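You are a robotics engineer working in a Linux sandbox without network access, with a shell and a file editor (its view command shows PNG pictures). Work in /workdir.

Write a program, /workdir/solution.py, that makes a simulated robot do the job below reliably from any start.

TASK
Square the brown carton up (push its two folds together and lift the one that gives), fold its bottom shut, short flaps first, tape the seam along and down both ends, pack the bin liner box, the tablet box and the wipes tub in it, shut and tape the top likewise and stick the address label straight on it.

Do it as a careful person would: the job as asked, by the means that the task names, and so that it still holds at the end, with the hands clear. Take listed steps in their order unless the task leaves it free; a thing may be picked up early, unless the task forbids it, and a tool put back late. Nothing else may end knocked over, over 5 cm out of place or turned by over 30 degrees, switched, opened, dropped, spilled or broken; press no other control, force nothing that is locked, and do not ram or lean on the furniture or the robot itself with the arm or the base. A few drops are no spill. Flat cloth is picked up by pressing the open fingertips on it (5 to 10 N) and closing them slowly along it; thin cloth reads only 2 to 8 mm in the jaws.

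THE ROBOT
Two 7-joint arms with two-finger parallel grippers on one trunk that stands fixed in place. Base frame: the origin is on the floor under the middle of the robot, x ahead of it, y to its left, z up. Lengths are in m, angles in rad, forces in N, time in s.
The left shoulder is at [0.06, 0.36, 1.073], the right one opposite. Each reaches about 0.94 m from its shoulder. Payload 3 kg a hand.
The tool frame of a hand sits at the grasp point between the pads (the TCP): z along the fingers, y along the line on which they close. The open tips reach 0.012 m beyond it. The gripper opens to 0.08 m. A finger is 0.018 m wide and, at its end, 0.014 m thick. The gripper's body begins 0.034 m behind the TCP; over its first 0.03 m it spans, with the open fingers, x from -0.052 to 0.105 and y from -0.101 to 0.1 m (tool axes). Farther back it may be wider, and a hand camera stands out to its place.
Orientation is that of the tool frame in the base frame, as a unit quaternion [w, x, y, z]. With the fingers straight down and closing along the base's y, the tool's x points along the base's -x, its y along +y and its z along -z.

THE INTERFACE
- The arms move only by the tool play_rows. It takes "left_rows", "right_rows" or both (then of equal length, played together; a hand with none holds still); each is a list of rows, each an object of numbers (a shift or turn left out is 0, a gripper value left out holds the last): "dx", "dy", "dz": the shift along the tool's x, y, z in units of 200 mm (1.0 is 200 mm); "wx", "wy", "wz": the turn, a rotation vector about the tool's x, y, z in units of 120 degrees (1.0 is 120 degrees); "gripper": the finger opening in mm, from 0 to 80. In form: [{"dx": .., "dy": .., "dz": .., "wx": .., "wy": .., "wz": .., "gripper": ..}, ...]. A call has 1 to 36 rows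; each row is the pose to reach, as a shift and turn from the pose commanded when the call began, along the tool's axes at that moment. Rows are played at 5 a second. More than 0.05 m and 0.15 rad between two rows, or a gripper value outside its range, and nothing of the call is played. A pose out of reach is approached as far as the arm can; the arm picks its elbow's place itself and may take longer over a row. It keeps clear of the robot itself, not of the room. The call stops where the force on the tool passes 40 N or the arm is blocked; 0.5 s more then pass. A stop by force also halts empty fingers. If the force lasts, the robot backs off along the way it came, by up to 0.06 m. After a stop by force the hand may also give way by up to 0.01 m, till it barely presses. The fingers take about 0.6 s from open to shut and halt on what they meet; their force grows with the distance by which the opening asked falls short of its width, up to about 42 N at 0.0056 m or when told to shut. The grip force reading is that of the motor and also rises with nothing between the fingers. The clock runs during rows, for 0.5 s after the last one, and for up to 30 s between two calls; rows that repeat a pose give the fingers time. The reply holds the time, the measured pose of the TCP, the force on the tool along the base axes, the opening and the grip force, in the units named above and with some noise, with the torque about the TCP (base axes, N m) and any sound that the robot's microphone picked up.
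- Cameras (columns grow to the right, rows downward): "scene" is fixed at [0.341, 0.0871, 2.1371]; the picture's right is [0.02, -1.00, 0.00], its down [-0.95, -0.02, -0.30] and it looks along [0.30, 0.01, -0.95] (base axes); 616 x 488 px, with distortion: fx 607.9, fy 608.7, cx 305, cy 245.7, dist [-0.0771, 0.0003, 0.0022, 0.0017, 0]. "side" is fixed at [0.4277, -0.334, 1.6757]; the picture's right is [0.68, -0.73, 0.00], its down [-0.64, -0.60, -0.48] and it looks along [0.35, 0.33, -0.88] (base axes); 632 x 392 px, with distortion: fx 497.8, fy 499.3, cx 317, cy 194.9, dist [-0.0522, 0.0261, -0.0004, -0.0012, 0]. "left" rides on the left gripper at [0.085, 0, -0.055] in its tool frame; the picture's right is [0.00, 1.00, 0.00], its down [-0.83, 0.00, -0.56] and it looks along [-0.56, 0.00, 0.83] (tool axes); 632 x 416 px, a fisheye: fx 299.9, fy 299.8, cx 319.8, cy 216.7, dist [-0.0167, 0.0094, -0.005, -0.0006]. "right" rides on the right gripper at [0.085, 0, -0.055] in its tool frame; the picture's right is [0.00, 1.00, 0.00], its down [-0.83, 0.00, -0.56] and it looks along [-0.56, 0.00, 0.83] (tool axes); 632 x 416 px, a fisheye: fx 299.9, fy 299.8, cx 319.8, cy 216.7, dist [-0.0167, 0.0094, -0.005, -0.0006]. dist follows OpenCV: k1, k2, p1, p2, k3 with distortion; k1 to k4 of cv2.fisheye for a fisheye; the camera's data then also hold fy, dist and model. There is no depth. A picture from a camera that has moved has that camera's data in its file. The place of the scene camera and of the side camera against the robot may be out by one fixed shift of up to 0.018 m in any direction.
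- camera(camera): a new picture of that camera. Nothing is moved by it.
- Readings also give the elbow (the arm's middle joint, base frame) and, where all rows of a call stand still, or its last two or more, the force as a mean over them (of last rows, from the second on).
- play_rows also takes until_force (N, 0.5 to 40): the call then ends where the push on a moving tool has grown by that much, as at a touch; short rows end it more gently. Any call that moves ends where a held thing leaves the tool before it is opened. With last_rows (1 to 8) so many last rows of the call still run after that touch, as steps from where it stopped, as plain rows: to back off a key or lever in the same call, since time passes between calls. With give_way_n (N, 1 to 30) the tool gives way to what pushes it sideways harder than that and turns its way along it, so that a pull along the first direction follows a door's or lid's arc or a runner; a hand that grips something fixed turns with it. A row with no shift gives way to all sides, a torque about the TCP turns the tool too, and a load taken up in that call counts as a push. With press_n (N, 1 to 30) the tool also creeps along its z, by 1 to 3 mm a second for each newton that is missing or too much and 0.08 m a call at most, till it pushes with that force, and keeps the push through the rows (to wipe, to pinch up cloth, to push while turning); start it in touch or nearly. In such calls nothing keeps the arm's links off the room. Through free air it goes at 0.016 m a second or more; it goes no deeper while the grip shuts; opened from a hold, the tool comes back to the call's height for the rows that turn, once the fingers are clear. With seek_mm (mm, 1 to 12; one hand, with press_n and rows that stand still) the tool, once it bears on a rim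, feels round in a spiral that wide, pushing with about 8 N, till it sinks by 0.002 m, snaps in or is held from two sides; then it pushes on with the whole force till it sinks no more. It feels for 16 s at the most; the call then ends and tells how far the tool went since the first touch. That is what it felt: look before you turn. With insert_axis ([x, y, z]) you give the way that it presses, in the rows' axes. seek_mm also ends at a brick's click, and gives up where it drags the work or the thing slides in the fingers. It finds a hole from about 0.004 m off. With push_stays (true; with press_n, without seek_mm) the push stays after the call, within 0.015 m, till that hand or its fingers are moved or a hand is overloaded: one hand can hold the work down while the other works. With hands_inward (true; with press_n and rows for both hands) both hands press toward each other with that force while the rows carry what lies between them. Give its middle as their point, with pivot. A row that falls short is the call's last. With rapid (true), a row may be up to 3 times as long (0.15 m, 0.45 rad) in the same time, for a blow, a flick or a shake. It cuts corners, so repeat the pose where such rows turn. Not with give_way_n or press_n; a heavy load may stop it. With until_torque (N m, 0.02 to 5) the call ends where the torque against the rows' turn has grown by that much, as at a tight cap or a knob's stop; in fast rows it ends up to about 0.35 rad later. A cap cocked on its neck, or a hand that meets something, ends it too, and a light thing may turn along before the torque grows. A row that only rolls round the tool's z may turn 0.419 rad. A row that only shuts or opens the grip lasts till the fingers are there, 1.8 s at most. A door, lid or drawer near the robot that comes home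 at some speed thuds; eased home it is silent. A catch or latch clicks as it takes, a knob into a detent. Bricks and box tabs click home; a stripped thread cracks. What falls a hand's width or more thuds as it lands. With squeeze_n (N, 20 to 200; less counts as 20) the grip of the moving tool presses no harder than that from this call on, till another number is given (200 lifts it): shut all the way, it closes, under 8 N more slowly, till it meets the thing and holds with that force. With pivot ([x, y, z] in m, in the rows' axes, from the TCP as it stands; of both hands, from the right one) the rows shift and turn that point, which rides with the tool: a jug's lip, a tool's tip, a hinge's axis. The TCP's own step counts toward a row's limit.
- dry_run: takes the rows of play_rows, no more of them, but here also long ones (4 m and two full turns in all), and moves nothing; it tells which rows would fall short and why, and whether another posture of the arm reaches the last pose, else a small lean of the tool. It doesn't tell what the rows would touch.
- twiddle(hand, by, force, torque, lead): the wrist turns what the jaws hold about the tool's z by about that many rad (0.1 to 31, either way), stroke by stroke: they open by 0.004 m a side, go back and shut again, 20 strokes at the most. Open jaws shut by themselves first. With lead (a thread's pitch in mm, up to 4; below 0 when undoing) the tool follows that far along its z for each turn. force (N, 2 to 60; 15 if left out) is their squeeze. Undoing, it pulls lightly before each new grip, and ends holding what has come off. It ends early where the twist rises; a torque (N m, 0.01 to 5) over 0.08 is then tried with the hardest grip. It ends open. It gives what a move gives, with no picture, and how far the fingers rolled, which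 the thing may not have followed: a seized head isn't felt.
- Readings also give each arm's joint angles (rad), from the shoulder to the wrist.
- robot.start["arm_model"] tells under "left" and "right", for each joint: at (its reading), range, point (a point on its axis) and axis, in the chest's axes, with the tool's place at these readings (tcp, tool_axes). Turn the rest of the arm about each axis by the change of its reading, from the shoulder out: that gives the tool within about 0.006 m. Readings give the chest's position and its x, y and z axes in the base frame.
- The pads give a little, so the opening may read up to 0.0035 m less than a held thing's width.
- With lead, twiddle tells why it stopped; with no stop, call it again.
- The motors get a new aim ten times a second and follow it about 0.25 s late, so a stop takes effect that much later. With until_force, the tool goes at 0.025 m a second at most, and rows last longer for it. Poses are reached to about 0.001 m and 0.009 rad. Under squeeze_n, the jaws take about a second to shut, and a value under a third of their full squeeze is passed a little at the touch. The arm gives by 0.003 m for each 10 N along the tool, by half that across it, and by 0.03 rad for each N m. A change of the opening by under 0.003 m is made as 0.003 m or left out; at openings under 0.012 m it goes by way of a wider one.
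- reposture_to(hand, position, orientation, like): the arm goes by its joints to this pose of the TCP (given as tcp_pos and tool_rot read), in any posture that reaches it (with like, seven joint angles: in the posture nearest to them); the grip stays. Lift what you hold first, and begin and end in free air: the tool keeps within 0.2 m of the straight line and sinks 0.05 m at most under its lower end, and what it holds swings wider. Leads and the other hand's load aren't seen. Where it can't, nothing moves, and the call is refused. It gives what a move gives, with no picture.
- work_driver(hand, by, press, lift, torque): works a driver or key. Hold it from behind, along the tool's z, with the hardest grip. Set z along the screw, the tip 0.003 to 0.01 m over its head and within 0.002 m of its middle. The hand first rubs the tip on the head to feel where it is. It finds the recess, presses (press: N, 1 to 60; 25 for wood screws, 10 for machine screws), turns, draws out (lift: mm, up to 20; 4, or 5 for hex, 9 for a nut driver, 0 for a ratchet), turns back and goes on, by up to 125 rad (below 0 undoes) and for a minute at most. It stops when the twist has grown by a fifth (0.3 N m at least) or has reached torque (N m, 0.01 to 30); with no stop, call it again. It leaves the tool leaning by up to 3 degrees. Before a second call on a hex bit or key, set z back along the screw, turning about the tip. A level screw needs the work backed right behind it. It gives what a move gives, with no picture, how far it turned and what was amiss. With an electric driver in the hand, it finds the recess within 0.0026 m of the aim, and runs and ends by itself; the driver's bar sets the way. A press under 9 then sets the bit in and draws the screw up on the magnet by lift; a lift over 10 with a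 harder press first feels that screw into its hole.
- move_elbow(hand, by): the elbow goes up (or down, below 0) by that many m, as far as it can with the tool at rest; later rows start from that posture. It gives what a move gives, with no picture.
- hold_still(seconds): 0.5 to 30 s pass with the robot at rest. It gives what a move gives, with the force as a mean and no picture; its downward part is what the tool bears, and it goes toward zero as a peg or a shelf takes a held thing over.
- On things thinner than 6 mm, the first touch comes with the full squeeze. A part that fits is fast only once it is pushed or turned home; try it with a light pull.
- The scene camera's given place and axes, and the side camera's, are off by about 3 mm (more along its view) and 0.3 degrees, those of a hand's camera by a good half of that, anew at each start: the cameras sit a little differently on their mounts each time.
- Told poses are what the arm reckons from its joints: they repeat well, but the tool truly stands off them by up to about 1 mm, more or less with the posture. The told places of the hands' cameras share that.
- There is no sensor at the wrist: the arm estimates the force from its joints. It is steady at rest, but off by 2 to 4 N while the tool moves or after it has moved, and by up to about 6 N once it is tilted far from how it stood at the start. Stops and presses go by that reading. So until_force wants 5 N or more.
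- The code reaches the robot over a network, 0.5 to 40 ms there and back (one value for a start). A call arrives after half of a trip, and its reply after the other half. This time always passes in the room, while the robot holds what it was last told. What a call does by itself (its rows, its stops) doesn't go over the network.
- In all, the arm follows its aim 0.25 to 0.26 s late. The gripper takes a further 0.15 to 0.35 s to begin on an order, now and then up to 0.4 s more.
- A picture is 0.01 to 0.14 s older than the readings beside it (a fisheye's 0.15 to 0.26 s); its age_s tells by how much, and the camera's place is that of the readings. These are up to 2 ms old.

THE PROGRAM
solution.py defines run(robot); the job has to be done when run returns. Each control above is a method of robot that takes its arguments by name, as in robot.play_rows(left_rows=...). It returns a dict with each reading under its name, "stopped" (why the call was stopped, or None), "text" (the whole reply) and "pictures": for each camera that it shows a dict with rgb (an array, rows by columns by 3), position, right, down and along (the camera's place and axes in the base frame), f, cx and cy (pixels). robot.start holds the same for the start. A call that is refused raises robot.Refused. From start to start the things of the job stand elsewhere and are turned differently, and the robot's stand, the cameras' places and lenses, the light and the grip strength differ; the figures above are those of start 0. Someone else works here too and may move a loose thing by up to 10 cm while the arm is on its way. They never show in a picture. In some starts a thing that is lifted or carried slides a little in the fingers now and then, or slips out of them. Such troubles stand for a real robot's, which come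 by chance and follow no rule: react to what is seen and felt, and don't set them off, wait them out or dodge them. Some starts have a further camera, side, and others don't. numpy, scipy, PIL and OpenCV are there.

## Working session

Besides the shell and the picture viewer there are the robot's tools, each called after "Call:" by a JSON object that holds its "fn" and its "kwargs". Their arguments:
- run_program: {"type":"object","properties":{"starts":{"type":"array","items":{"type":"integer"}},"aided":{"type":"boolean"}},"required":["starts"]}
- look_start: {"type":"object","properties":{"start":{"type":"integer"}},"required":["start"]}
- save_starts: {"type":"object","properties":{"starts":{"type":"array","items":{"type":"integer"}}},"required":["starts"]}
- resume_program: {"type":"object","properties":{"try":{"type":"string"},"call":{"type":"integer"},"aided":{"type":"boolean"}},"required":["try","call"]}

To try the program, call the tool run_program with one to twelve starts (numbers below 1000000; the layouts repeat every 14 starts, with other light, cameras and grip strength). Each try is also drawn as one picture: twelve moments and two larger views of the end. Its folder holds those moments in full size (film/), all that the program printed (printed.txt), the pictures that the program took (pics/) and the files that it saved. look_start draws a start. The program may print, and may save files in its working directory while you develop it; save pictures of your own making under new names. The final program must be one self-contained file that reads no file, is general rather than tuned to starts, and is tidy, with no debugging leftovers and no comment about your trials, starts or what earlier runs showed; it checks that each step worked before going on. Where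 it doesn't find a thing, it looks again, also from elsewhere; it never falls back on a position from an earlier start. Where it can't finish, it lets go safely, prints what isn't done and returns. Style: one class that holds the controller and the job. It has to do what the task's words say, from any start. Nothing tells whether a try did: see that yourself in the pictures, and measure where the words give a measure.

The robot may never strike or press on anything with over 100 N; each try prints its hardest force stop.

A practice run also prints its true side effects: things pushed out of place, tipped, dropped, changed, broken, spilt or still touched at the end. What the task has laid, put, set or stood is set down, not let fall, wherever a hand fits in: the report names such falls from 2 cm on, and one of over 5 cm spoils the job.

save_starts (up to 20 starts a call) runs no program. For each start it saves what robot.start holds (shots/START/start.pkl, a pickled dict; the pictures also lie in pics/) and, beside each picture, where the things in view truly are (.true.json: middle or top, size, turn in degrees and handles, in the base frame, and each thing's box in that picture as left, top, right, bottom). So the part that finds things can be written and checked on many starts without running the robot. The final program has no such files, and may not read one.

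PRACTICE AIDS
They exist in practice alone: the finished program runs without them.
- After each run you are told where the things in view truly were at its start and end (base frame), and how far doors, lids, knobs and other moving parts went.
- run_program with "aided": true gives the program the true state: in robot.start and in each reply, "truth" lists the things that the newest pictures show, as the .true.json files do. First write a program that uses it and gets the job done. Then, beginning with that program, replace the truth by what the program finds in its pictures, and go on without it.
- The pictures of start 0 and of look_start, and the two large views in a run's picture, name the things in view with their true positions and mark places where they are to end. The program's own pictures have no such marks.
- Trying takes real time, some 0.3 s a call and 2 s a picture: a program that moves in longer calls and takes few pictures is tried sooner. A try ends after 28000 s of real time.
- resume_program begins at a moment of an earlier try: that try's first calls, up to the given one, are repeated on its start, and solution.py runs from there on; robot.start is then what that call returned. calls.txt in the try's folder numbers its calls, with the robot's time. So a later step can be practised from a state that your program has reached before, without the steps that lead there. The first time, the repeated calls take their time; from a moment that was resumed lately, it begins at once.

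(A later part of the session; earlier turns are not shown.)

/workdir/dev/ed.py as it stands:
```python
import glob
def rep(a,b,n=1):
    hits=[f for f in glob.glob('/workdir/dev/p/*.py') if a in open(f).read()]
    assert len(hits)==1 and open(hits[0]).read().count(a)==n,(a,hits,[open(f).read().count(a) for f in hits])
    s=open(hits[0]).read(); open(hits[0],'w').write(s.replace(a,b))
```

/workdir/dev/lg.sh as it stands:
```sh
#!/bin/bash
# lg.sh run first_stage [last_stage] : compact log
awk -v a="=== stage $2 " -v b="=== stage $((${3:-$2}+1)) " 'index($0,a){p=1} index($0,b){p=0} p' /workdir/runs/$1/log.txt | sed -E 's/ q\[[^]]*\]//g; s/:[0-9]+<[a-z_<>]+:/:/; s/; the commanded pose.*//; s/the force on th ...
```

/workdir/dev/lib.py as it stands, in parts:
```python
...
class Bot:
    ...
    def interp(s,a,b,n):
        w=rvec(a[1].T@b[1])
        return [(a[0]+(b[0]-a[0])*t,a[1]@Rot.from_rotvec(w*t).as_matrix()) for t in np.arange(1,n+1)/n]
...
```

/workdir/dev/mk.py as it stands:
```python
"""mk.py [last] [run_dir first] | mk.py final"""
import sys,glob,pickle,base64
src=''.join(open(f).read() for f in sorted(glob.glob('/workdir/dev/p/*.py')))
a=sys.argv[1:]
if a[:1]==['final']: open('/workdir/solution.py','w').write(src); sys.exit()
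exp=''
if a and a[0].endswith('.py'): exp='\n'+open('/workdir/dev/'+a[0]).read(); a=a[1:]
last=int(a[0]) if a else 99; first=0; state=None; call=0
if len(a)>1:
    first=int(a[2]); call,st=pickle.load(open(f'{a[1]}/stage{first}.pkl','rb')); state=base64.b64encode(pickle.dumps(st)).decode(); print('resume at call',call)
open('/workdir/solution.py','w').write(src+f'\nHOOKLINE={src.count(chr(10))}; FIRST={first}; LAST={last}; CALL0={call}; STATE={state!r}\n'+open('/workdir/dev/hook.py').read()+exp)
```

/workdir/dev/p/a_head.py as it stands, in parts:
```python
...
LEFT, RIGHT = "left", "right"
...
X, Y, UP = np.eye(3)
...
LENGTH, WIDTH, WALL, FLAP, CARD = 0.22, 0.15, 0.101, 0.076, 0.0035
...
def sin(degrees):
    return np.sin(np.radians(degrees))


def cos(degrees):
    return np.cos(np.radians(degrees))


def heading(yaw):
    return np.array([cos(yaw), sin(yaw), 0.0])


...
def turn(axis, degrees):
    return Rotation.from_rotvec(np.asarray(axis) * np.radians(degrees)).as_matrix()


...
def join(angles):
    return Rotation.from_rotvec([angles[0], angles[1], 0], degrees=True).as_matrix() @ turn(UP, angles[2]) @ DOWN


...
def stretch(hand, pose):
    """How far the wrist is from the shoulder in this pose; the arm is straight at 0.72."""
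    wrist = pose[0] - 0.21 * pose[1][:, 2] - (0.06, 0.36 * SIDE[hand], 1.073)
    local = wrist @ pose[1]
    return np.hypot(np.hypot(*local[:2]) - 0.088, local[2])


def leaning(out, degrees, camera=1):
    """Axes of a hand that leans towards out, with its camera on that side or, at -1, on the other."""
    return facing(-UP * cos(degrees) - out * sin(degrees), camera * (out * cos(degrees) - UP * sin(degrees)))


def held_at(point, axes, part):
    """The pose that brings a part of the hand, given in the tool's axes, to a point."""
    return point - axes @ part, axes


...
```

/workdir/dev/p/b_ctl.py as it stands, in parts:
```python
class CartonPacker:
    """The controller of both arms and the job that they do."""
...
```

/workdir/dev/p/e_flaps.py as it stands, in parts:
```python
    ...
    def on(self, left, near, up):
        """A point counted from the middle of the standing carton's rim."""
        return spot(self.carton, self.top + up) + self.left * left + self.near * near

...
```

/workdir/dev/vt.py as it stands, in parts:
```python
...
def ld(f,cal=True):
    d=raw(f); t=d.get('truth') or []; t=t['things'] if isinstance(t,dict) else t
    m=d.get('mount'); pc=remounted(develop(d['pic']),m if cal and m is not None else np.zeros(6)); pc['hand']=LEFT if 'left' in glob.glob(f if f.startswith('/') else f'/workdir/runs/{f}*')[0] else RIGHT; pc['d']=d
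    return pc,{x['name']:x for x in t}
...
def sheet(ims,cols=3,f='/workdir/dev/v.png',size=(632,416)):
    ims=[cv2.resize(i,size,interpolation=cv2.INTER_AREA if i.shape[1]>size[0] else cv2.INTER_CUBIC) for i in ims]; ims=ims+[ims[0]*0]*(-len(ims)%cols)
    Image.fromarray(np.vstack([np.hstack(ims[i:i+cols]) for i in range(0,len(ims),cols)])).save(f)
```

```bash
cd /workdir; awk '/=== stage 6/{p=1} /=== stage 7/{p=0} p' runs/053_start42/log.txt | grep -v " pic " | cut -c1-260 | sed -E 's/\|l [^|]*//' ; awk '/=== stage 6/{p=1} p' runs/053_start45/log.txt | grep -v " pic " | cut -c1-300 | head -8
```

```text
=== stage 6 folding the short bottom flaps after call 80
81 t199 travel:491<find_carton:523  |r [665 -231 1086] F[-0.4 -2.7 0.0] w79.8 g0 T[0.31 -0.02 -0.17] q[0.5 0.2 -0.4 1.8 0.4 1.1 -1.6]
   FIT ('[665.0 -61.4]', '[0.2 0.2 -42.9 -40.9 -0.0 0.8]') sc 0.96
   TRUE front [0.667, -0.138, 0.876] yaw 0.0 tilt 90 inside [0.666, -0.062, 0.921] bB=-42.8 fB=-43.1 bW=89.9 lW=90.1 rW=90.1
84 t206 travel:491<fold_short_flaps:966  |r [778 -72 1020] F[1.0 -2.6 0.8] w0.0 g23 T[0.26 0.12 0.00] q[-0.3 0.8 0.9 1.6 -0.4 0.6 -3.6]
85 t214 fold_short_flaps:968<attempt:1219  |r [717 -67 982] F[1.1 -1.5 2.7] w0.0 g23 T[0.11 0.13 -0.05] q[0.0 0.6 0.4 1.6 -0.0 0.8 -0.8]
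86 t221 fold_short_flaps:968<attempt:1219  |r [709 -67 932] F[0.4 -2.6 22.7] w0.0 g23 T[-0.12 -0.21 -0.10] q[0.6 0.6 -0.2 1.7 0.4 0.8 2.0]
87 t230 wait:477<fold_short_flaps:969 hold_still |r [709 -67 931] F[0.0 -2.9 21.4] w0.0 g23 T[-0.04 -0.25 -0.09] q[0.6 0.6 -0.2 1.6 0.4 0.8 2.0]
88 t237 fold_short_flaps:970<attempt:1219  |r [718 -68 981] F[-1.5 -0.9 0.7] w0.0 g22 T[0.01 -0.25 -0.17] q[-0.1 0.6 0.5 1.6 -0.1 0.8 -2.0]
89 t240 fold_short_flaps:970<attempt:1219  |r [720 -68 985] F[-0.5 -1.1 -0.1] w0.0 g23 T[0.06 -0.07 0.03] q[-0.4 0.8 1.0 1.6 -0.5 0.9 -3.6]
90 t246 travel:491<find_carton:523  |r [665 -231 1086] F[0.4 -2.8 2.0] w79.7 g0 T[0.22 0.19 -0.06] q[-0.5 0.2 0.7 1.8 0.1 1.1 -1.4]
   FIT ('[620.2 -2.3]', '[-8.5 -1.4 -42.6 -36.8 62.0 62.0]') sc 0.84
   TRUE front [0.608, -0.077, 0.876] yaw -8.0 tilt 90 inside [0.619, -0.002, 0.921] bB=-42.5 fB=-43.0 rB=69.2 bT=1.4 bW=91.9 lW=88.1 rW=88.1
=== stage 6 folding the short bottom flaps after call 79
80 t202 travel:491<find_carton:523  |l [668 111 1087] F[1.4 -0.8 1.2] w79.9 g0 T[-0.02 0.17 -0.25] q[-0.7 0.9 1.5 1.7 -0.7 1.2 -0.8] |r [668 -230 1087] F[-1.1 -0.2 1.0] w79.9 g0 T[-0.05 0.01 -0.15] q[-2.0 -0.4 1.9 1.8 0.7 1.3 -1.8]
   FIT ('[668.1 -59.0]', '[2.3 -1.1 -44.9 -42.6 -0.5 0.7]') sc 0.95
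   TRUE front [0.665, 0.016, 0.876] yaw -179.0 tilt 90 inside [0.667, -0.061, 0.921] bB=-43.1 fB=-43.0 bW=90.2 lW=89.8 rW=89.8
83 t208 travel:491<fold_short_flaps:966  |l [666 196 1087] F[0.4 0.2 2.0] w79.9 g0 T[-0.02 0.05 -0.24] q[-1.0 0.9 1.5 1.8 -0.7 1.3 -0.9] |r [761 -95 1060] F[-2.2 -1.7 1.4] w0.0 g19 T[0.08 0.00 -0.06] q[-2.6 -0.5 2.9 1.5 0.6 0.9 -3.6]
     >> right hand out of reach, approached as far as the arm can: row 19 (row 19: joint 3, 7 at its end (1 is at the shoulder); short by 0.009 m and 0.14 rad)
!!! TROUBLE a pose is out of reach
84 t209 jaws:469<release:474  |l [666 196 1087] F[0.4 0.3 2.0] w79.9 g0 T[-0.03 0.05 -0.24] q[-1.0 0.9 1.5 1.8 -0.7 1.3 -0.9]
```

```bash
cd /workdir/dev; cat > t_r2.py <<'EOF'
import sys,glob
src=''.join(open(f).read() for f in sorted(glob.glob('/workdir/dev/p/*.py'))); exec(src)
j=CartonPacker.__new__(CartonPacker)
for yaw,lean in ((18,12),(18,25),(18,32),(18,40),(12,32),(-12,25),(-12,30)):
  o=[]
  for x,y in ((.66,-.06),(.68,-.06),(.68,0),(.68,-.11)):
    j.carton=np.array([x,y,0,0.]); j.top=.9265
    ax=turn(UP,yaw)@leaning(-j.left,lean,-1)
    o.append([round(float(stretch(RIGHT,held_at(j.on(-.012,-.112,.07+r),ax,(-.009,0,.012)))),3) for r in (.04,0)])
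  print(yaw,lean,o)
EOF
python3 t_r2.py; cat kin.py | head -60; grep -h "fold_short" ../runs/050_start35/log.txt | head -8 | cut -c1-220
```

```text
18 12 [[0.702, 0.693], [0.721, 0.712], [0.741, 0.732], [0.707, 0.697]]
18 25 [[0.699, 0.691], [0.718, 0.71], [0.735, 0.727], [0.707, 0.699]]
18 32 [[0.698, 0.69], [0.717, 0.71], [0.732, 0.725], [0.708, 0.7]]
18 40 [[0.697, 0.69], [0.716, 0.71], [0.729, 0.723], [0.709, 0.702]]
12 32 [[0.686, 0.678], [0.705, 0.697], [0.72, 0.713], [0.696, 0.688]]
-12 25 [[0.655, 0.647], [0.674, 0.666], [0.692, 0.685], [0.662, 0.654]]
-12 30 [[0.645, 0.638], [0.664, 0.657], [0.681, 0.675], [0.653, 0.646]]
import numpy as np, pickle
from scipy.spatial.transform import Rotation as Rot
from scipy.optimize import least_squares
import sys; sys.path.insert(0,'/workdir/dev')
from lib import *
ST=pickle.load(open('/workdir/shots/0/start.pkl','rb'))
def rod(a,t):
    K=np.array([[0,-a[2],a[1]],[a[2],0,-a[0]],[-a[1],a[0],0]]); return np.eye(3)+np.sin(t)*K+(1-np.cos(t))*K@K
class Arm:
    def __init__(s,h,st=ST):
        m=st['arm_model'][h]; s.at=A(m['at']); s.rng=A(m['range']); s.pt=A(m['point'])+A(st['chest position']); s.ax=A([unit(a) for a in m['axis']])
        s.tcp=A(m['tcp'])+A(st['chest position']); s.R=A(m['tool_axes']).T
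    def fk(s,q,full=False):
        R=np.eye(3); t=np.zeros(3); P=[];X=[]
        for i in range(7):
            p=R@s.pt[i]+t; a=R@s.ax[i]; P.append(p); X.append(a)
            Q=rod(a,q[i]-s.at[i]); R=Q@R; t=Q@(t-p)+p
        if full: return R@s.tcp+t,R@s.R,A(P),A(X)
        return R@s.tcp+t,R@s.R
    def ik(s,p,R,q0,it=60,margin=0.05):
        q=A(q0,float).copy(); lo=s.rng[:,0]+margin; hi=s.rng[:,1]-margin
        for _ in range(it):
            tp,tR,P,X=s.fk(q,True)
            e=np.r_[p-tp,0.3*rvec(R@tR.T)]
            if np.linalg.norm(e)<2e-4: break
            J=np.vstack([np.cross(X,tp-P).T,0.3*X.T])
            for k in range(3):
                dq=J.T@np.linalg.solve(J@J.T+1e-4*np.eye(6),e)
                bad=((q<=lo)&(dq<0))|((q>=hi)&(dq>0))
                if not bad.any(): break
                J[:,bad]=0
            q=np.clip(q+dq*min(1,0.25/np.abs(dq).max()),lo,hi)
        return q,np.linalg.norm(e)
    def all(s,p,R,n=30,seed=0):
        rg=np.random.default_rng(seed); out=[]
        for i in range(n):
            q0=s.at.copy()+rg.normal(0,0.8,7) if i else s.at
            q,e=s.ik(p,R,np.clip(q0,s.rng[:,0]+.1,s.rng[:,1]-.1))
            if e<1e-3: out.append(q)
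        return out
ARM={h:Arm(h) for h in (L,R_)}
def reach(h,p,R,n=8):
    a=ARM[h]; sols=a.all(A(p,float),R,n)
    if not sols: return None
    return max(sols,key=lambda q:np.minimum(q-a.rng[:,0],a.rng[:,1]-q).min()-0.1*np.abs(q-a.at).sum())
if __name__=='__main__':
    print(ARM[R_].fk([0.483, 0.272, 0.089, 1.988, -0.372, 0.614, 0.84]))
    for x in (0.5,0.6,0.7,0.8,0.85,0.9):
        for z in (0.76,0.85,0.95):
            print(x,z,[ reach(R_,[x,y,z],DOWN,3) is not None for y in (-0.4,-0.2,0,0.2,0.3)])
95 t218 fold_short_flaps:953<attempt:1206  |l [663 208 1087] F[0.1 -0.2 0.7] w80.0 g0 T[0.01 0.07 -0.17] q[-0.5 0.2 0.7 1.8 0.1 1.1 -1.4]
96 t224 travel:491<fold_short_flaps:956  |r [774 -67 1016] F[0.1 -1.4 0.2] w0.0 g23 T[0.13 0.14 -0.05] q[0.9 0.7 -0.7 1.4 0.7 0.9 1.3]
97 t228 fold_short_flaps:957<attempt:1206  |r [705 -66 920] F[0.2 0.2 3.5] w0.0 g23 T[0.06 0.32 0.09] q[0.8 0.7 -0.6 1.5 0.7 1.1 1.3]
98 t237 wait:477<fold_short_flaps:958 hold_still |l [663 208 1087] F[-0.2 1.0 1.4] w80.0 g0 T[-0.01 0.13 -0.11] q[-0.5 0.2 0.7 1.8 0.1 1.1 -1.4] |r [706 -66 920] F[0.7 0.2 3.3] w0.0 g23 T[0.06 0.33 0.09] q[0.8 0.7 -0.6 1
99 t238 fold_short_flaps:959<attempt:1206  |r [717 -66 986] F[1.5 -1.0 -0.3] w0.0 g22 T[0.09 0.33 -0.23] q[0.9 0.6 -0.7 1.6 0.7 1.0 1.3]
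100 t241 travel:491<fold_short_flaps:956  |r [548 -69 1017] F[1.5 -4.5 0.7] w0.0 g23 T[0.41 0.17 0.07] q[1.3 0.1 -0.8 2.1 0.4 0.9 1.5]
101 t245 fold_short_flaps:957<attempt:1206  |r [619 -69 921] F[1.6 -2.7 4.9] w0.0 g23 T[0.26 0.10 0.14] q[1.1 0.5 -0.7 1.9 0.7 0.9 1.3]
102 t253 wait:477<fold_short_flaps:958 hold_still |l [663 208 1087] F[-0.8 0.8 0.1] w80.0 g0 T[0.01 0.13 -0.13] q[-0.5 0.2 0.7 1.8 0.1 1.1 -1.4] |r [619 -69 921] F[1.0 -2.8 4.8] w0.0 g23 T[0.27 0.06 0.13] q[1.1 0.5 -0.7 
```

```bash
cd /workdir/dev; python3 - <<'EOF'
from ed import rep
rep('''        askew, lean, sunk = (np.interp(angle, (25, 60), limits) for limits in ((-36, -18), (30, 12), (0.008, 0.005)))
        height = FLAP * cos(angle) + CARD / 2 * sin(angle) + 0.014 * np.tan(np.radians(max(angle - 90, 0))) - sunk
        edge = self.on(-0.012, end * ((LENGTH + CARD) / 2 - FLAP * sin(angle)), height + rise)
        return held_at(edge, turn(UP, askew) @ leaning(-self.left, lean, -1), (-0.009, 0, 0.012))
''','''        lean, sunk = (np.interp(angle, (25, 60), limits) for limits in ((26, 16), (0.008, 0.005)))
        height = FLAP * cos(angle) + CARD / 2 * sin(angle) + 0.014 * np.tan(np.radians(max(angle - 90, 0))) - sunk
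        edge = self.on(-0.012, end * ((LENGTH + CARD) / 2 - FLAP * sin(angle)), height + rise)
        return held_at(edge, leaning(heading(-104), lean, -1), (-0.009, 0, 0.012))
''')
EOF
python3 t_r.py | sed 's/np.float64//g'; cd ..; python3 dev/mk.py 99 runs/053_start42 6
```

```text
0.9265 0.66 -0.06 crease [(0.652), (0.642), (0.611), (0.6), (0.596), (0.584)] far 0.622 0.636
0.9265 0.68 0 crease [(0.689), (0.679), (0.649), (0.64), (0.637), (0.626)] far 0.663 0.677
0.9265 0.68 -0.11 crease [(0.659), (0.649), (0.617), (0.605), (0.599), (0.587)] far 0.625 0.639
0.8525 0.66 -0.06 crease [(0.638), (0.634), (0.603), (0.593), (0.589), (0.585)] far 0.616 0.622
0.8525 0.68 0 crease [(0.676), (0.672), (0.642), (0.633), (0.631), (0.626)] far 0.658 0.663
0.8525 0.68 -0.11 crease [(0.645), (0.641), (0.609), (0.597), (0.593), (0.587)] far 0.619 0.625
1 [61, 60, 58, 57, 55, 52, 43, 34, 25, 17]
-1 [61, 60, 58, 57, 55, 52, 43, 34, 25, 17]
resume at call 80
```

Call:
{"fn": "resume_program", "kwargs": {"try": "053_start42", "call": 80, "aided": true}}

```text
start 42: the program ran to its end; ended at 884 s after 278 calls; force stops 0; side effects: tablet box was let fall 2 cm into its place; picture: runs/054_start42/film.png
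truly, at the start (base frame, m): brown carton middle [0.74, 0.025, 0.752], turned -90.0 degrees; bin liner box middle [0.708, 0.396, 0.772], turned 97.0 degrees; brown carton inside top [0.695, 0.025, 0.828], turned -90.0 degrees; tablet box middle [0.768, 0.261, 0.775], turned -127.0 degrees; wipes tub middle [0.607, 0.333, 0.785], turned 42.0 degrees; address label middle [0.875, 0.31, 0.825], turned -90.0 degrees; brown carton back bottom flap middle [0.651, -0.125, 0.761], turned to 0.0 degrees (shut 90.0, open 0.0); brown carton right bottom flap middle [0.655, -0.16, 0.754], turned to -0.0 degrees (shut 90.0, open 0.0); brown carton back wall middle [0.74, -0.125, 0.761], turned to 178.0 degrees (shut 90.0, open 0.0); brown carton right wall middle [0.74, -0.161, 0.754], turned to 2.0 degrees (shut 90.0, open 0.0); brown carton front bottom flap middle [0.651, 0.025, 0.752], turned to 0.0 degrees (shut 90.0, open 0.0); brown carton right top flap middle [0.825, -0.16, 0.754], turned to -0.0 degrees (shut 90.0, open 0.0); brown carton back top flap middle [0.829, -0.125, 0.761], turned to 0.0 degrees (shut 90.0, open 0.0); red tape gun middle [0.749, -0.386, 0.779], turned 10.0 degrees; brown carton left bottom flap middle [0.655, 0.06, 0.758], turned to 0.0 degrees (shut 90.0, open 0.0); brown carton left wall middle [0.74, 0.06, 0.758], turned to 2.0 degrees (shut 90.0, open 0.0)
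truly, at the end (base frame, m): brown carton middle [0.656, -0.132, 0.802], turned -179.0 degrees; bin liner box middle [0.604, -0.069, 0.78], turned 92.0 degrees; brown carton inside top [0.654, -0.055, 0.758], turned -179.0 degrees; tablet box middle [0.669, -0.083, 0.778], turned 92.0 degrees; address label middle [0.65, -0.018, 0.855], turned -88.0 degrees; brown carton front top flap middle [0.655, -0.094, 0.853], turned to 90.2 degrees (shut 90.0, open 0.0); brown carton back top flap middle [0.652, -0.017, 0.853], turned to 90.2 degrees (shut 90.0, open 0.0); brown carton back wall middle [0.651, 0.022, 0.802], turned to 90.5 degrees (shut 90.0, open 0.0); brown carton right top flap middle [0.58, -0.057, 0.849], turned to 89.9 degrees (shut 90.0, open 0.0); brown carton left top flap middle [0.727, -0.054, 0.849], turned to 89.9 degrees (shut 90.0, open 0.0); brown carton right wall middle [0.541, -0.058, 0.802], turned to 89.5 degrees (shut 90.0, open 0.0); brown carton front bottom flap middle [0.655, -0.094, 0.752], turned to 90.0 degrees (shut 90.0, open 0.0); brown carton left wall middle [0.765, -0.052, 0.802], turned to 89.5 degrees (shut 90.0, open 0.0); brown carton back bottom flap middle [0.652, -0.017, 0.752], turned to 90.0 degrees (shut 90.0, open 0.0); red tape gun middle [0.749, -0.382, 0.779], turned 10.0 degrees; brown carton right bottom flap middle [0.58, -0.057, 0.755], turned to 89.7 degrees (shut 90.0, open 0.0)
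truly, parts that move: brown carton back bottom flap turns from 90 (shut) to 0 (open) degrees: 0 at the start, -74.5 to 90.3 on the way, 90 at the end; brown carton right bottom flap turns from 90 (shut) to 0 (open) degrees: -0 at the start, -0 to 107.1 on the way, 89.7 at the end; brown carton back wall turns from 90 (shut) to 0 (open) degrees: 178 at the start, 45.4 to 178 on the way, 90.5 at the end; brown carton right wall turns from 90 (shut) to 0 (open) degrees: 2 at the start, 2 to 134.6 on the way, 89.5 at the end; brown carton front bottom flap turns from 90 (shut) to 0 (open) degrees: 0 at the start, -75 to 90.3 on the way, 90 at the end; brown carton right top flap turns from 90 (shut) to 0 (open) degrees: -0 at the start, -0 to 107.3 on the way, 89.9 at the end; brown carton back top flap turns from 90 (shut) to 0 (open) degrees: 0 at the start, -74.5 to 90.3 on the way, 90.2 at the end; brown carton left bottom flap turns from 90 (shut) to 0 (open) degrees: 0 at the start, 0 to 106.8 on the way, 89.7 at the end
The carton is packed, taped and labelled.
```

View /workdir/runs/054_start42/film.png

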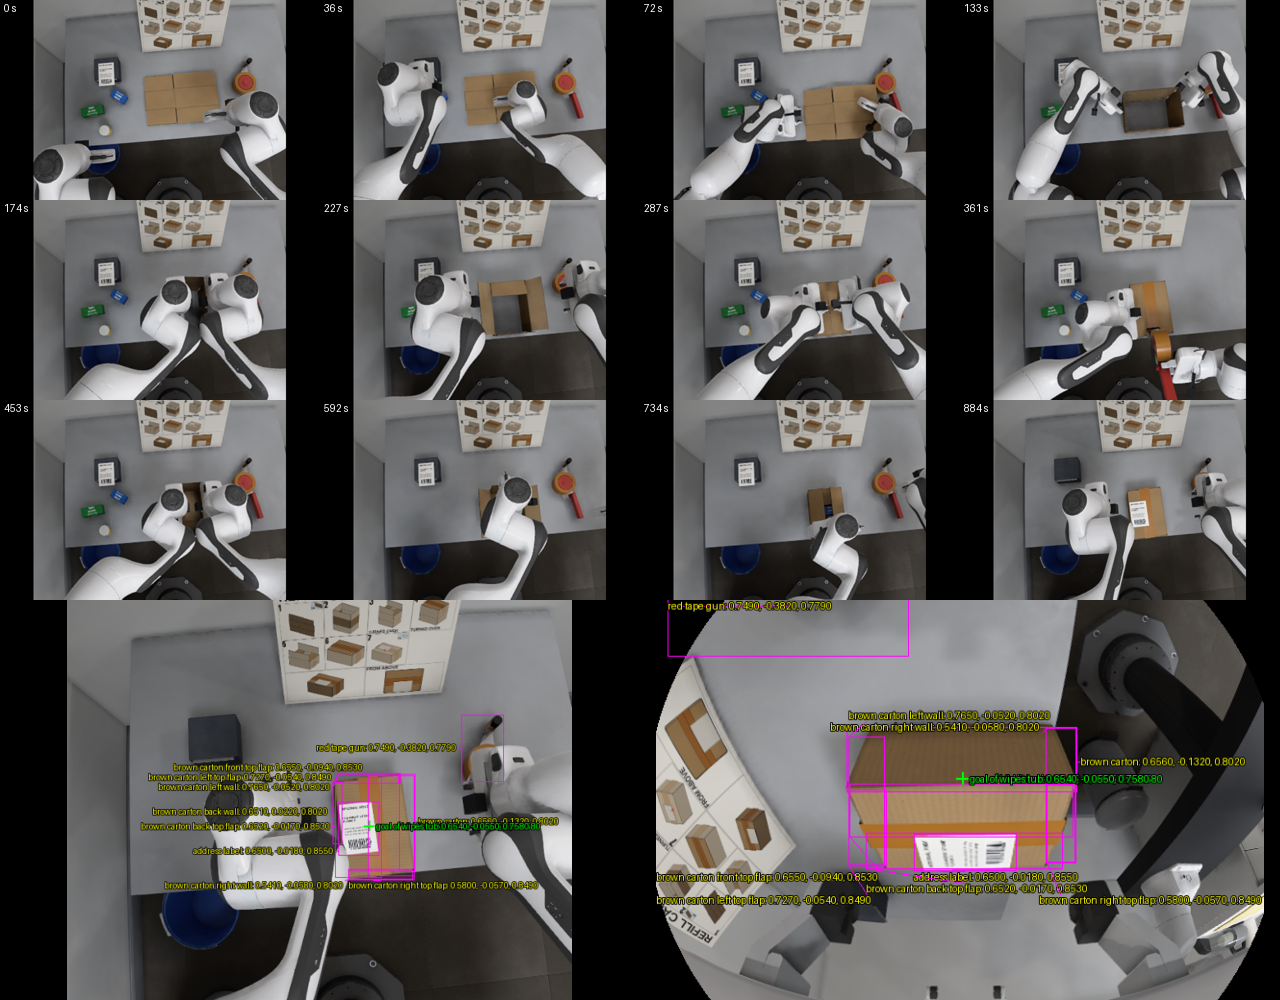

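```bash
cd /workdir; bash dev/lg.sh 054_start42 12 12 | cut -c1-170 | sed -E 's/ T\[[^]]*\]//g'; grep "LABEL\|TAPED\|heard\|HOLD\|reach" runs/054_start42/log.txt | cut -c1-200
```

```text
=== stage 12 packing the goods after call 189
190 t479 travel:523  |l [659 109 1012] F[2.5 0.5 -1.0] w80.0 g0 |r [659 -232 1013] F[-0.8 -1.9 0.0] w79.4 g0
   FIT ('[658.7 -60.7]', '[-0.7 0.3 -42.7 -42.8 0.3 0.8]') sc 0.97
   TRUE front [0.66, -0.138, 0.802] yaw 179.0 tilt 90 inside [0.661, -0.061, 0.758] bB=90.1 fB=90.2 bT=-42.7 fT=-42.7 bW=90.5 lW=89.5 rW=89.5
193 t483 travel:728  |r [600 -420 1050] F[0.8 -1.1 1.2] w79.4 g0
194 t489 travel:702  |l [658 -89 1027] F[0.3 1.8 -0.4] w80.0 g0
   PACKED bin liner box False
196 t491 pack_goods:1219  |l [661 161 1027] F[0.7 0.1 -1.7] w80.0 g0
197 t494 travel:646  |l [708 394 858] F[2.2 0.6 1.2] w80.0 g0
   SPOT bin liner box True [  0.7081   0.3952 -82.8171] sc 1.00 err [0.1 -0.8] 0.2 z0.772 tilt 0
199 t496 pick:710  |l [708 396 832] F[0.9 -0.6 -1.1] w69.0 g0
200 t498 pick:710  |l [708 396 788] F[0.8 0.4 0.9] w69.0 g0
201 t500 jaws:658  |l [708 396 788] F[0.8 0.3 0.8] w44.3 g24
202 t501 pick:710  |l [707 395 818] F[1.8 -1.1 -3.2] w44.3 g23
203 t502 pick:710  |l [708 396 918] F[1.5 0.3 -0.9] w44.3 g23
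204 t505 travel:715  |l [662 178 995] F[0.1 1.9 -1.4] w44.3 g23
205 t507 pack:734  |l [658 -73 996] F[1.9 0.8 -2.3] w44.3 g23
206 t515 pack:734  |l [625 -72 810] F[1.7 -0.5 -1.7] w44.3 g23
207 t516 pack:734  |l [625 -72 802] F[1.5 0.5 -2.5] w44.3 g22
208 t518 jaws:474  |l [625 -72 802] F[1.2 0.6 -1.4] w57.3 g0
209 t520 pack:734  |l [659 -72 1005] F[1.8 0.8 -1.4] w57.3 g0
210 t522 travel:702  |l [659 -88 1026] F[2.6 1.4 -0.6] w80.0 g0
   PACKED bin liner box True
212 t524 travel:702  |l [658 -89 1027] F[2.2 0.8 -0.1] w80.0 g0
   PACKED tablet box False
214 t526 pack_goods:1219  |l [660 161 1026] F[0.5 1.5 -0.1] w80.0 g0
215 t534 travel:646  |l [766 260 945] F[-0.2 -0.4 -1.1] w80.0 g0
216 t535 travel:646  |l [766 260 861] F[1.8 -2.0 -1.0] w80.0 g0
   SPOT tablet box True [ 0.7669  0.2604 53.2516] sc 1.00 err [-1.1 -0.6] 0.3 z0.775 tilt 0
218 t536 pick:710  |l [766 261 838] F[1.5 0.4 -1.2] w65.9 g0
219 t539 pick:710  |l [767 261 794] F[-0.3 -0.1 -1.5] w65.9 g0
220 t540 jaws:658  |l [767 261 794] F[0.1 -0.2 -1.6] w41.9 g23
221 t542 pick:710  |l [767 261 823] F[1.6 0.9 -2.7] w41.9 g23
222 t543 pick:710  |l [767 261 923] F[-1.0 0.4 -1.1] w41.9 g23
223 t550 travel:715  |l [660 162 996] F[2.6 0.6 -1.7] w41.9 g23
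224 t552 travel:715  |l [661 162 996] F[2.7 1.0 -0.8] w41.9 g23
225 t554 pack:734  |l [660 -89 996] F[0.4 1.1 -3.3] w41.9 g23
226 t562 pack:734  |l [666 -88 820] F[2.7 0.7 1.9] w41.9 g23
     >> stopped in row 22 (left hand): touch
227 t564 jaws:474  |l [665 -88 821] F[1.1 0.6 0.9] w53.8 g0
228 t567 pack:734  |l [655 -89 1006] F[1.2 0.3 -1.5] w53.9 g0
229 t569 travel:702  |l [655 -89 1025] F[1.2 1.0 -2.1] w79.8 g0
   PACKED tablet box True
231 t570 travel:702  |l [657 -89 1027] F[1.9 0.6 -1.8] w79.8 g0
   PACKED wipes tub False
233 t572 pack_goods:1219  |l [661 161 1027] F[1.2 1.4 -1.2] w79.8 g0
234 t578 travel:646  |l [606 332 883] F[1.9 -0.7 0.4] w79.8 g0
   SPOT wipes tub True [0.6041 0.3333 0.    ] sc 0.99 err [-2.9 0.3] -42.0 z0.785 tilt 0
236 t579 pick:710  |l [604 333 859] F[1.1 -0.4 -1.3] w71.8 g0
237 t582 pick:710  |l [605 333 814] F[-0.2 -0.7 0.1] w71.8 g0
238 t583 jaws:658  |l [604 333 814] F[-0.2 -0.6 0.3] w47.4 g23
239 t585 pick:710  |l [604 333 844] F[0.0 1.3 -2.7] w47.4 g23
240 t586 pick:710  |l [604 333 944] F[0.2 0.3 -0.1] w47.4 g22
241 t590 travel:715  |l [662 228 1017] F[0.0 -0.6 -1.0] w47.4 g23
242 t592 pack:734  |l [660 -22 1018] F[0.6 0.6 -3.5] w47.4 g22
243 t601 pack:734  |l [660 -22 826] F[0.1 -1.4 0.2] w47.4 g22
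244 t602 pack:734  |l [660 -23 821] F[1.6 -2.9 1.6] w47.4 g22
     >> stopped in row 3 (left hand): touch
245 t603 jaws:474  |l [660 -22 821] F[1.5 -2.4 3.0] w60.3 g0
246 t606 pack:734  |l [660 -19 1027] F[1.3 -0.6 -1.8] w60.3 g0
247 t609 travel:702  |l [659 -86 1027] F[2.0 1.3 -0.8] w80.0 g0
   PACKED wipes tub True
249 t611 pack_goods:1219  |l [661 164 1027] F[0.5 -0.5 0.6] w80.0 g0
   HOLD True [58.0 1.3 -0.2] sc 1.00
     >> heard: rip, rip, rip, rip
     >> heard: rip, rip, rip
     >> heard: rip
     >> heard: rip, rip
     >> heard: snap
   HOLD True [58.0 1.9 -1.0] sc 0.96
   TAPED True [0.47 0.88 0.87 0.44]
   TAPED True [0.45 0.73 0.72 0.43]
   TAPED True [0.52 0.66 0.59 0.18]
   HOLD True [58.0 1.4 -0.3] sc 0.99
     >> heard: rip, snap, rip, snap, rip
     >> heard: snap, rip, rip, rip, rip
     >> heard: rip, rip, rip
     >> heard: rip
     >> heard: rip, rip, snap, rip
     >> heard: snap
   HOLD True [57.7 2.0 -1.2] sc 0.96
   TAPED True [0.47 0.88 0.87 0.43]
   TAPED True [0.45 0.72 0.72 0.43]
   TAPED True [0.50 0.72 0.67 0.15]
   LABEL sc 1.00 {'name': 'address label', 'centre': [0.65, -0.018, 0.855], 'size': [0.076, 0.114, 0.0], 'yaw': -88.0, 'tilt': 0, 'foot_top_z': [0.854, 0.855]}
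   LABEL at [-1.7 37.7 0.0] -0.2
   LABEL sc 1.00 {'name': 'address label', 'centre': [0.65, -0.018, 0.855], 'size': [0.076, 0.114, 0.0], 'yaw': -88.0, 'tilt': 0, 'foot_top_z': [0.854, 0.855]}
   LABEL at [-1.4 37.8 0.0] -0.1
   LABEL sc 1.00 {'name': 'address label', 'centre': [0.65, -0.018, 0.855], 'size': [0.076, 0.114, 0.0], 'yaw': -88.0, 'tilt': 0, 'foot_top_z': [0.854, 0.855]}
   LABEL at [-1.8 37.5 0.0] 0.1
```

```bash
cd /workdir; bash dev/lg.sh 054_start42 8 8 | cut -c1-170 | sed -n '9,34p'; echo; bash dev/lg.sh 054_start42 15 15 | cut -c1-170 | sed -n '9,34p'; grep " pic right" runs/054_start42/log.txt | grep -n "seam_is" ; cat dev/vt.py
```

```text
122 t320 take_gun:1071  |r [714 -408 840] F[-0.8 -1.8 1.5] w35.8 g0 T[0.01 -0.11 -0.17]
123 t323 take_gun:1071  |r [715 -407 780] F[0.7 -2.4 0.5] w35.8 g0 T[0.14 -0.08 -0.06]
124 t324 jaws:1041  |r [715 -407 780] F[0.8 -2.7 1.1] w22.1 g29 T[0.15 0.01 -0.12]
125 t326 take_gun:1071  |r [714 -407 810] F[-1.0 -1.7 -3.5] w21.9 g29 T[0.03 0.07 -0.18]
126 t328 take_gun:1071  |r [716 -408 1030] F[1.0 -2.9 -3.7] w21.9 g29 T[0.11 0.26 -0.11]
127 t336 lay_strip:1117  |r [838 -56 1150] F[2.6 0.9 -7.0] w21.9 g29 T[0.50 0.35 0.19]
128 t337 lay_strip:1117  |r [838 -56 1149] F[1.7 0.1 -7.9] w21.9 g29 T[0.58 0.30 0.08]
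   HOLD True [58.0 1.3 -0.2] sc 1.00
130 t340 lay_strip:1117  |r [836 -54 1049] F[1.9 -0.8 -7.3] w21.9 g29 T[0.51 0.35 0.11]
131 t342 run_roller:1077  |r [813 -56 1050] F[7.0 0.7 -6.6] w22.1 g29 T[0.57 -0.60 0.22]
132 t347 run_roller:1079  |r [762 -56 1121] F[5.1 -2.4 2.9] w21.9 g29 T[0.46 0.56 0.33]
     >> heard: rip, rip, rip, rip
133 t348 lay_strip:1117  |l [584 -58 966] F[1.1 -0.7 -1.4] w36.5 g0 T[0.04 0.08 -0.08]
134 t352 lay_strip:1117  |l [641 -3 954] F[0.3 0.5 -1.3] w0.0 g21 T[-0.20 -0.05 -0.26]
135 t354 lay_strip:1117  |l [641 -3 944] F[-3.1 0.9 13.2] w0.0 g20 T[-0.29 -0.15 -0.25]
136 t358 run_roller:1086  |r [606 -58 1120] F[4.4 -0.6 5.0] w21.9 g29 T[0.46 0.51 0.31]
     >> heard: rip, rip, rip
137 t361 run_roller:1087  |r [437 -61 1066] F[2.4 -0.4 1.2] w22.1 g29 T[0.43 -0.57 0.13]
     >> heard: rip
138 t365 run_roller:1090  |r [367 -62 922] F[-4.7 -2.1 -5.0] w21.9 g29 T[0.30 0.86 0.36]
     >> heard: rip, rip
139 t368 run_roller:1091  |r [448 -61 1025] F[-1.9 -2.5 -6.1] w22.1 g29 T[0.44 0.91 0.04]
     >> heard: snap
140 t370 run_roller:1092  |r [404 -62 1025] F[2.0 -2.3 -6.3] w22.1 g29 T[0.49 0.51 0.15]
141 t371 lay_strip:1117  |l [641 26 997] F[1.3 -0.7 -1.2] w0.0 g21 T[-0.22 0.10 -0.26]
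142 t378 put_gun_back:1094  |r [714 -408 910] F[0.0 -3.2 -2.8] w21.9 g29 T[0.09 0.36 -0.11]

291 t740 take_gun:1071  |r [715 -406 840] F[2.5 -2.8 1.5] w35.5 g0 T[0.20 0.19 -0.08]
292 t743 take_gun:1071  |r [715 -406 780] F[0.0 -1.6 1.1] w35.5 g0 T[-0.06 -0.01 -0.09]
293 t744 jaws:1041  |r [715 -406 780] F[-0.7 -1.7 1.5] w22.1 g29 T[0.06 -0.05 -0.14]
294 t746 take_gun:1071  |r [715 -405 810] F[-0.6 -1.7 -3.6] w21.9 g29 T[-0.20 0.12 0.02]
295 t748 take_gun:1071  |r [715 -405 1030] F[-0.2 -1.8 -4.3] w21.9 g29 T[0.00 0.15 -0.09]
296 t756 lay_strip:1117  |r [815 -82 1092] F[2.3 -1.4 -5.7] w21.9 g29 T[0.41 0.35 0.14]
297 t757 lay_strip:1117  |r [827 -55 1081] F[1.9 -0.4 -6.4] w21.9 g29 T[0.33 0.21 0.22]
   HOLD True [58.0 1.4 -0.3] sc 0.99
299 t759 lay_strip:1117  |r [826 -56 983] F[2.0 -1.2 -3.9] w21.9 g29 T[0.06 0.22 0.19]
300 t761 run_roller:1077  |r [804 -56 982] F[8.4 -0.4 -5.1] w22.2 g29 T[0.30 -0.70 0.33]
     >> heard: rip, snap, rip, snap, rip
301 t767 run_roller:1079  |r [751 -56 1046] F[5.1 -2.7 3.2] w21.9 g29 T[0.49 0.31 0.38]
     >> heard: snap, rip, rip, rip, rip
302 t767 lay_strip:1117  |l [574 -56 890] F[-0.2 -0.1 -2.9] w36.2 g0 T[0.06 -0.06 0.05]
303 t772 lay_strip:1117  |l [632 -2 879] F[1.2 1.3 -1.8] w0.0 g21 T[-0.48 -0.01 -0.36]
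304 t773 lay_strip:1117  |l [632 -2 869] F[-2.9 3.6 12.2] w0.0 g21 T[-0.37 0.12 -0.40]
305 t778 run_roller:1086  |r [597 -56 1046] F[4.9 -0.9 4.5] w21.9 g29 T[0.62 0.55 0.31]
     >> heard: rip, rip, rip
306 t781 run_roller:1087  |r [427 -56 992] F[3.7 -1.3 2.9] w22.1 g29 T[0.22 -0.51 0.29]
     >> heard: rip
307 t785 run_roller:1090  |r [357 -56 856] F[-4.9 -2.0 -6.3] w21.9 g29 T[0.49 0.75 0.15]
     >> heard: rip, rip, snap, rip
308 t788 run_roller:1091  |r [438 -56 959] F[-2.2 -1.0 -8.4] w22.1 g30 T[0.55 1.00 0.20]
     >> heard: snap
309 t789 run_roller:1092  |r [395 -57 959] F[2.7 -0.4 -6.8] w22.1 g28 T[0.43 0.55 0.31]
310 t790 lay_strip:1117  |l [633 27 923] F[0.4 -0.4 -1.7] w0.0 g22 T[-0.28 -0.05 -0.14]
11:154 pic right seam_is_taped:1108<tape:1118
12:156 pic right seam_is_taped:1109<tape:1118
30:323 pic right seam_is_taped:1108<tape:1118
31:325 pic right seam_is_taped:1109<tape:1118
import sys,pickle,glob,time,json; sys.path.insert(0,'/workdir/dev')
exec(''.join(open(f).read() for f in sorted(glob.glob('/workdir/dev/p/*.py'))))
from PIL import Image
np.set_printoptions(precision=4, suppress=True, linewidth=200)
def raw(f):
    d=pickle.load(open(glob.glob(f if f.startswith('/') else f'/workdir/runs/{f}*')[0],'rb'))
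    if 'png' in d: d['pic']['rgb']=cv2.imdecode(d['png'],1)
    return d
def ld(f,cal=True):
    d=raw(f); t=d.get('truth') or []; t=t['things'] if isinstance(t,dict) else t
    m=d.get('mount'); pc=remounted(develop(d['pic']),m if cal and m is not None else np.zeros(6)); pc['hand']=LEFT if 'left' in glob.glob(f if f.startswith('/') else f'/workdir/runs/{f}*')[0] else RIGHT; pc['d']=d
    return pc,{x['name']:x for x in t}
def overlay(pc,mask,solids):
    im=pc['rgb'].copy()
    if mask is not None:
        e=cv2.morphologyEx(mask.astype(np.uint8),cv2.MORPH_GRADIENT,np.ones((2,2)))>0; im[e]=(0,255,255)
    if solids is not None:
        g=np.argwhere(np.ones(im.shape[:2]))[:,::-1]; m=miss(pc,rays(pc,g),solids).reshape(im.shape[:2]); im[np.abs(m)<0.5]=(255,0,255)
    im[~pc['free']]//=2
    return im
def sheet(ims,cols=3,f='/workdir/dev/v.png',size=(632,416)):
    ims=[cv2.resize(i,size,interpolation=cv2.INTER_AREA if i.shape[1]>size[0] else cv2.INTER_CUBIC) for i in ims]; ims=ims+[ims[0]*0]*(-len(ims)%cols)
    Image.fromarray(np.vstack([np.hstack(ims[i:i+cols]) for i in range(0,len(ims),cols)])).save(f)
```

```bash
cd /workdir/dev; python3 - <<'EOF'
from vt import *
ims=[]
for c in (154,156,323,325):
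    pc,_=ld(f'054_start42/c{c}'); im=pc['rgb'][40:330,170:470]; ims.append(im)
sheet(ims,2,size=(600,580))
EOF
```

```text
(no output)
```

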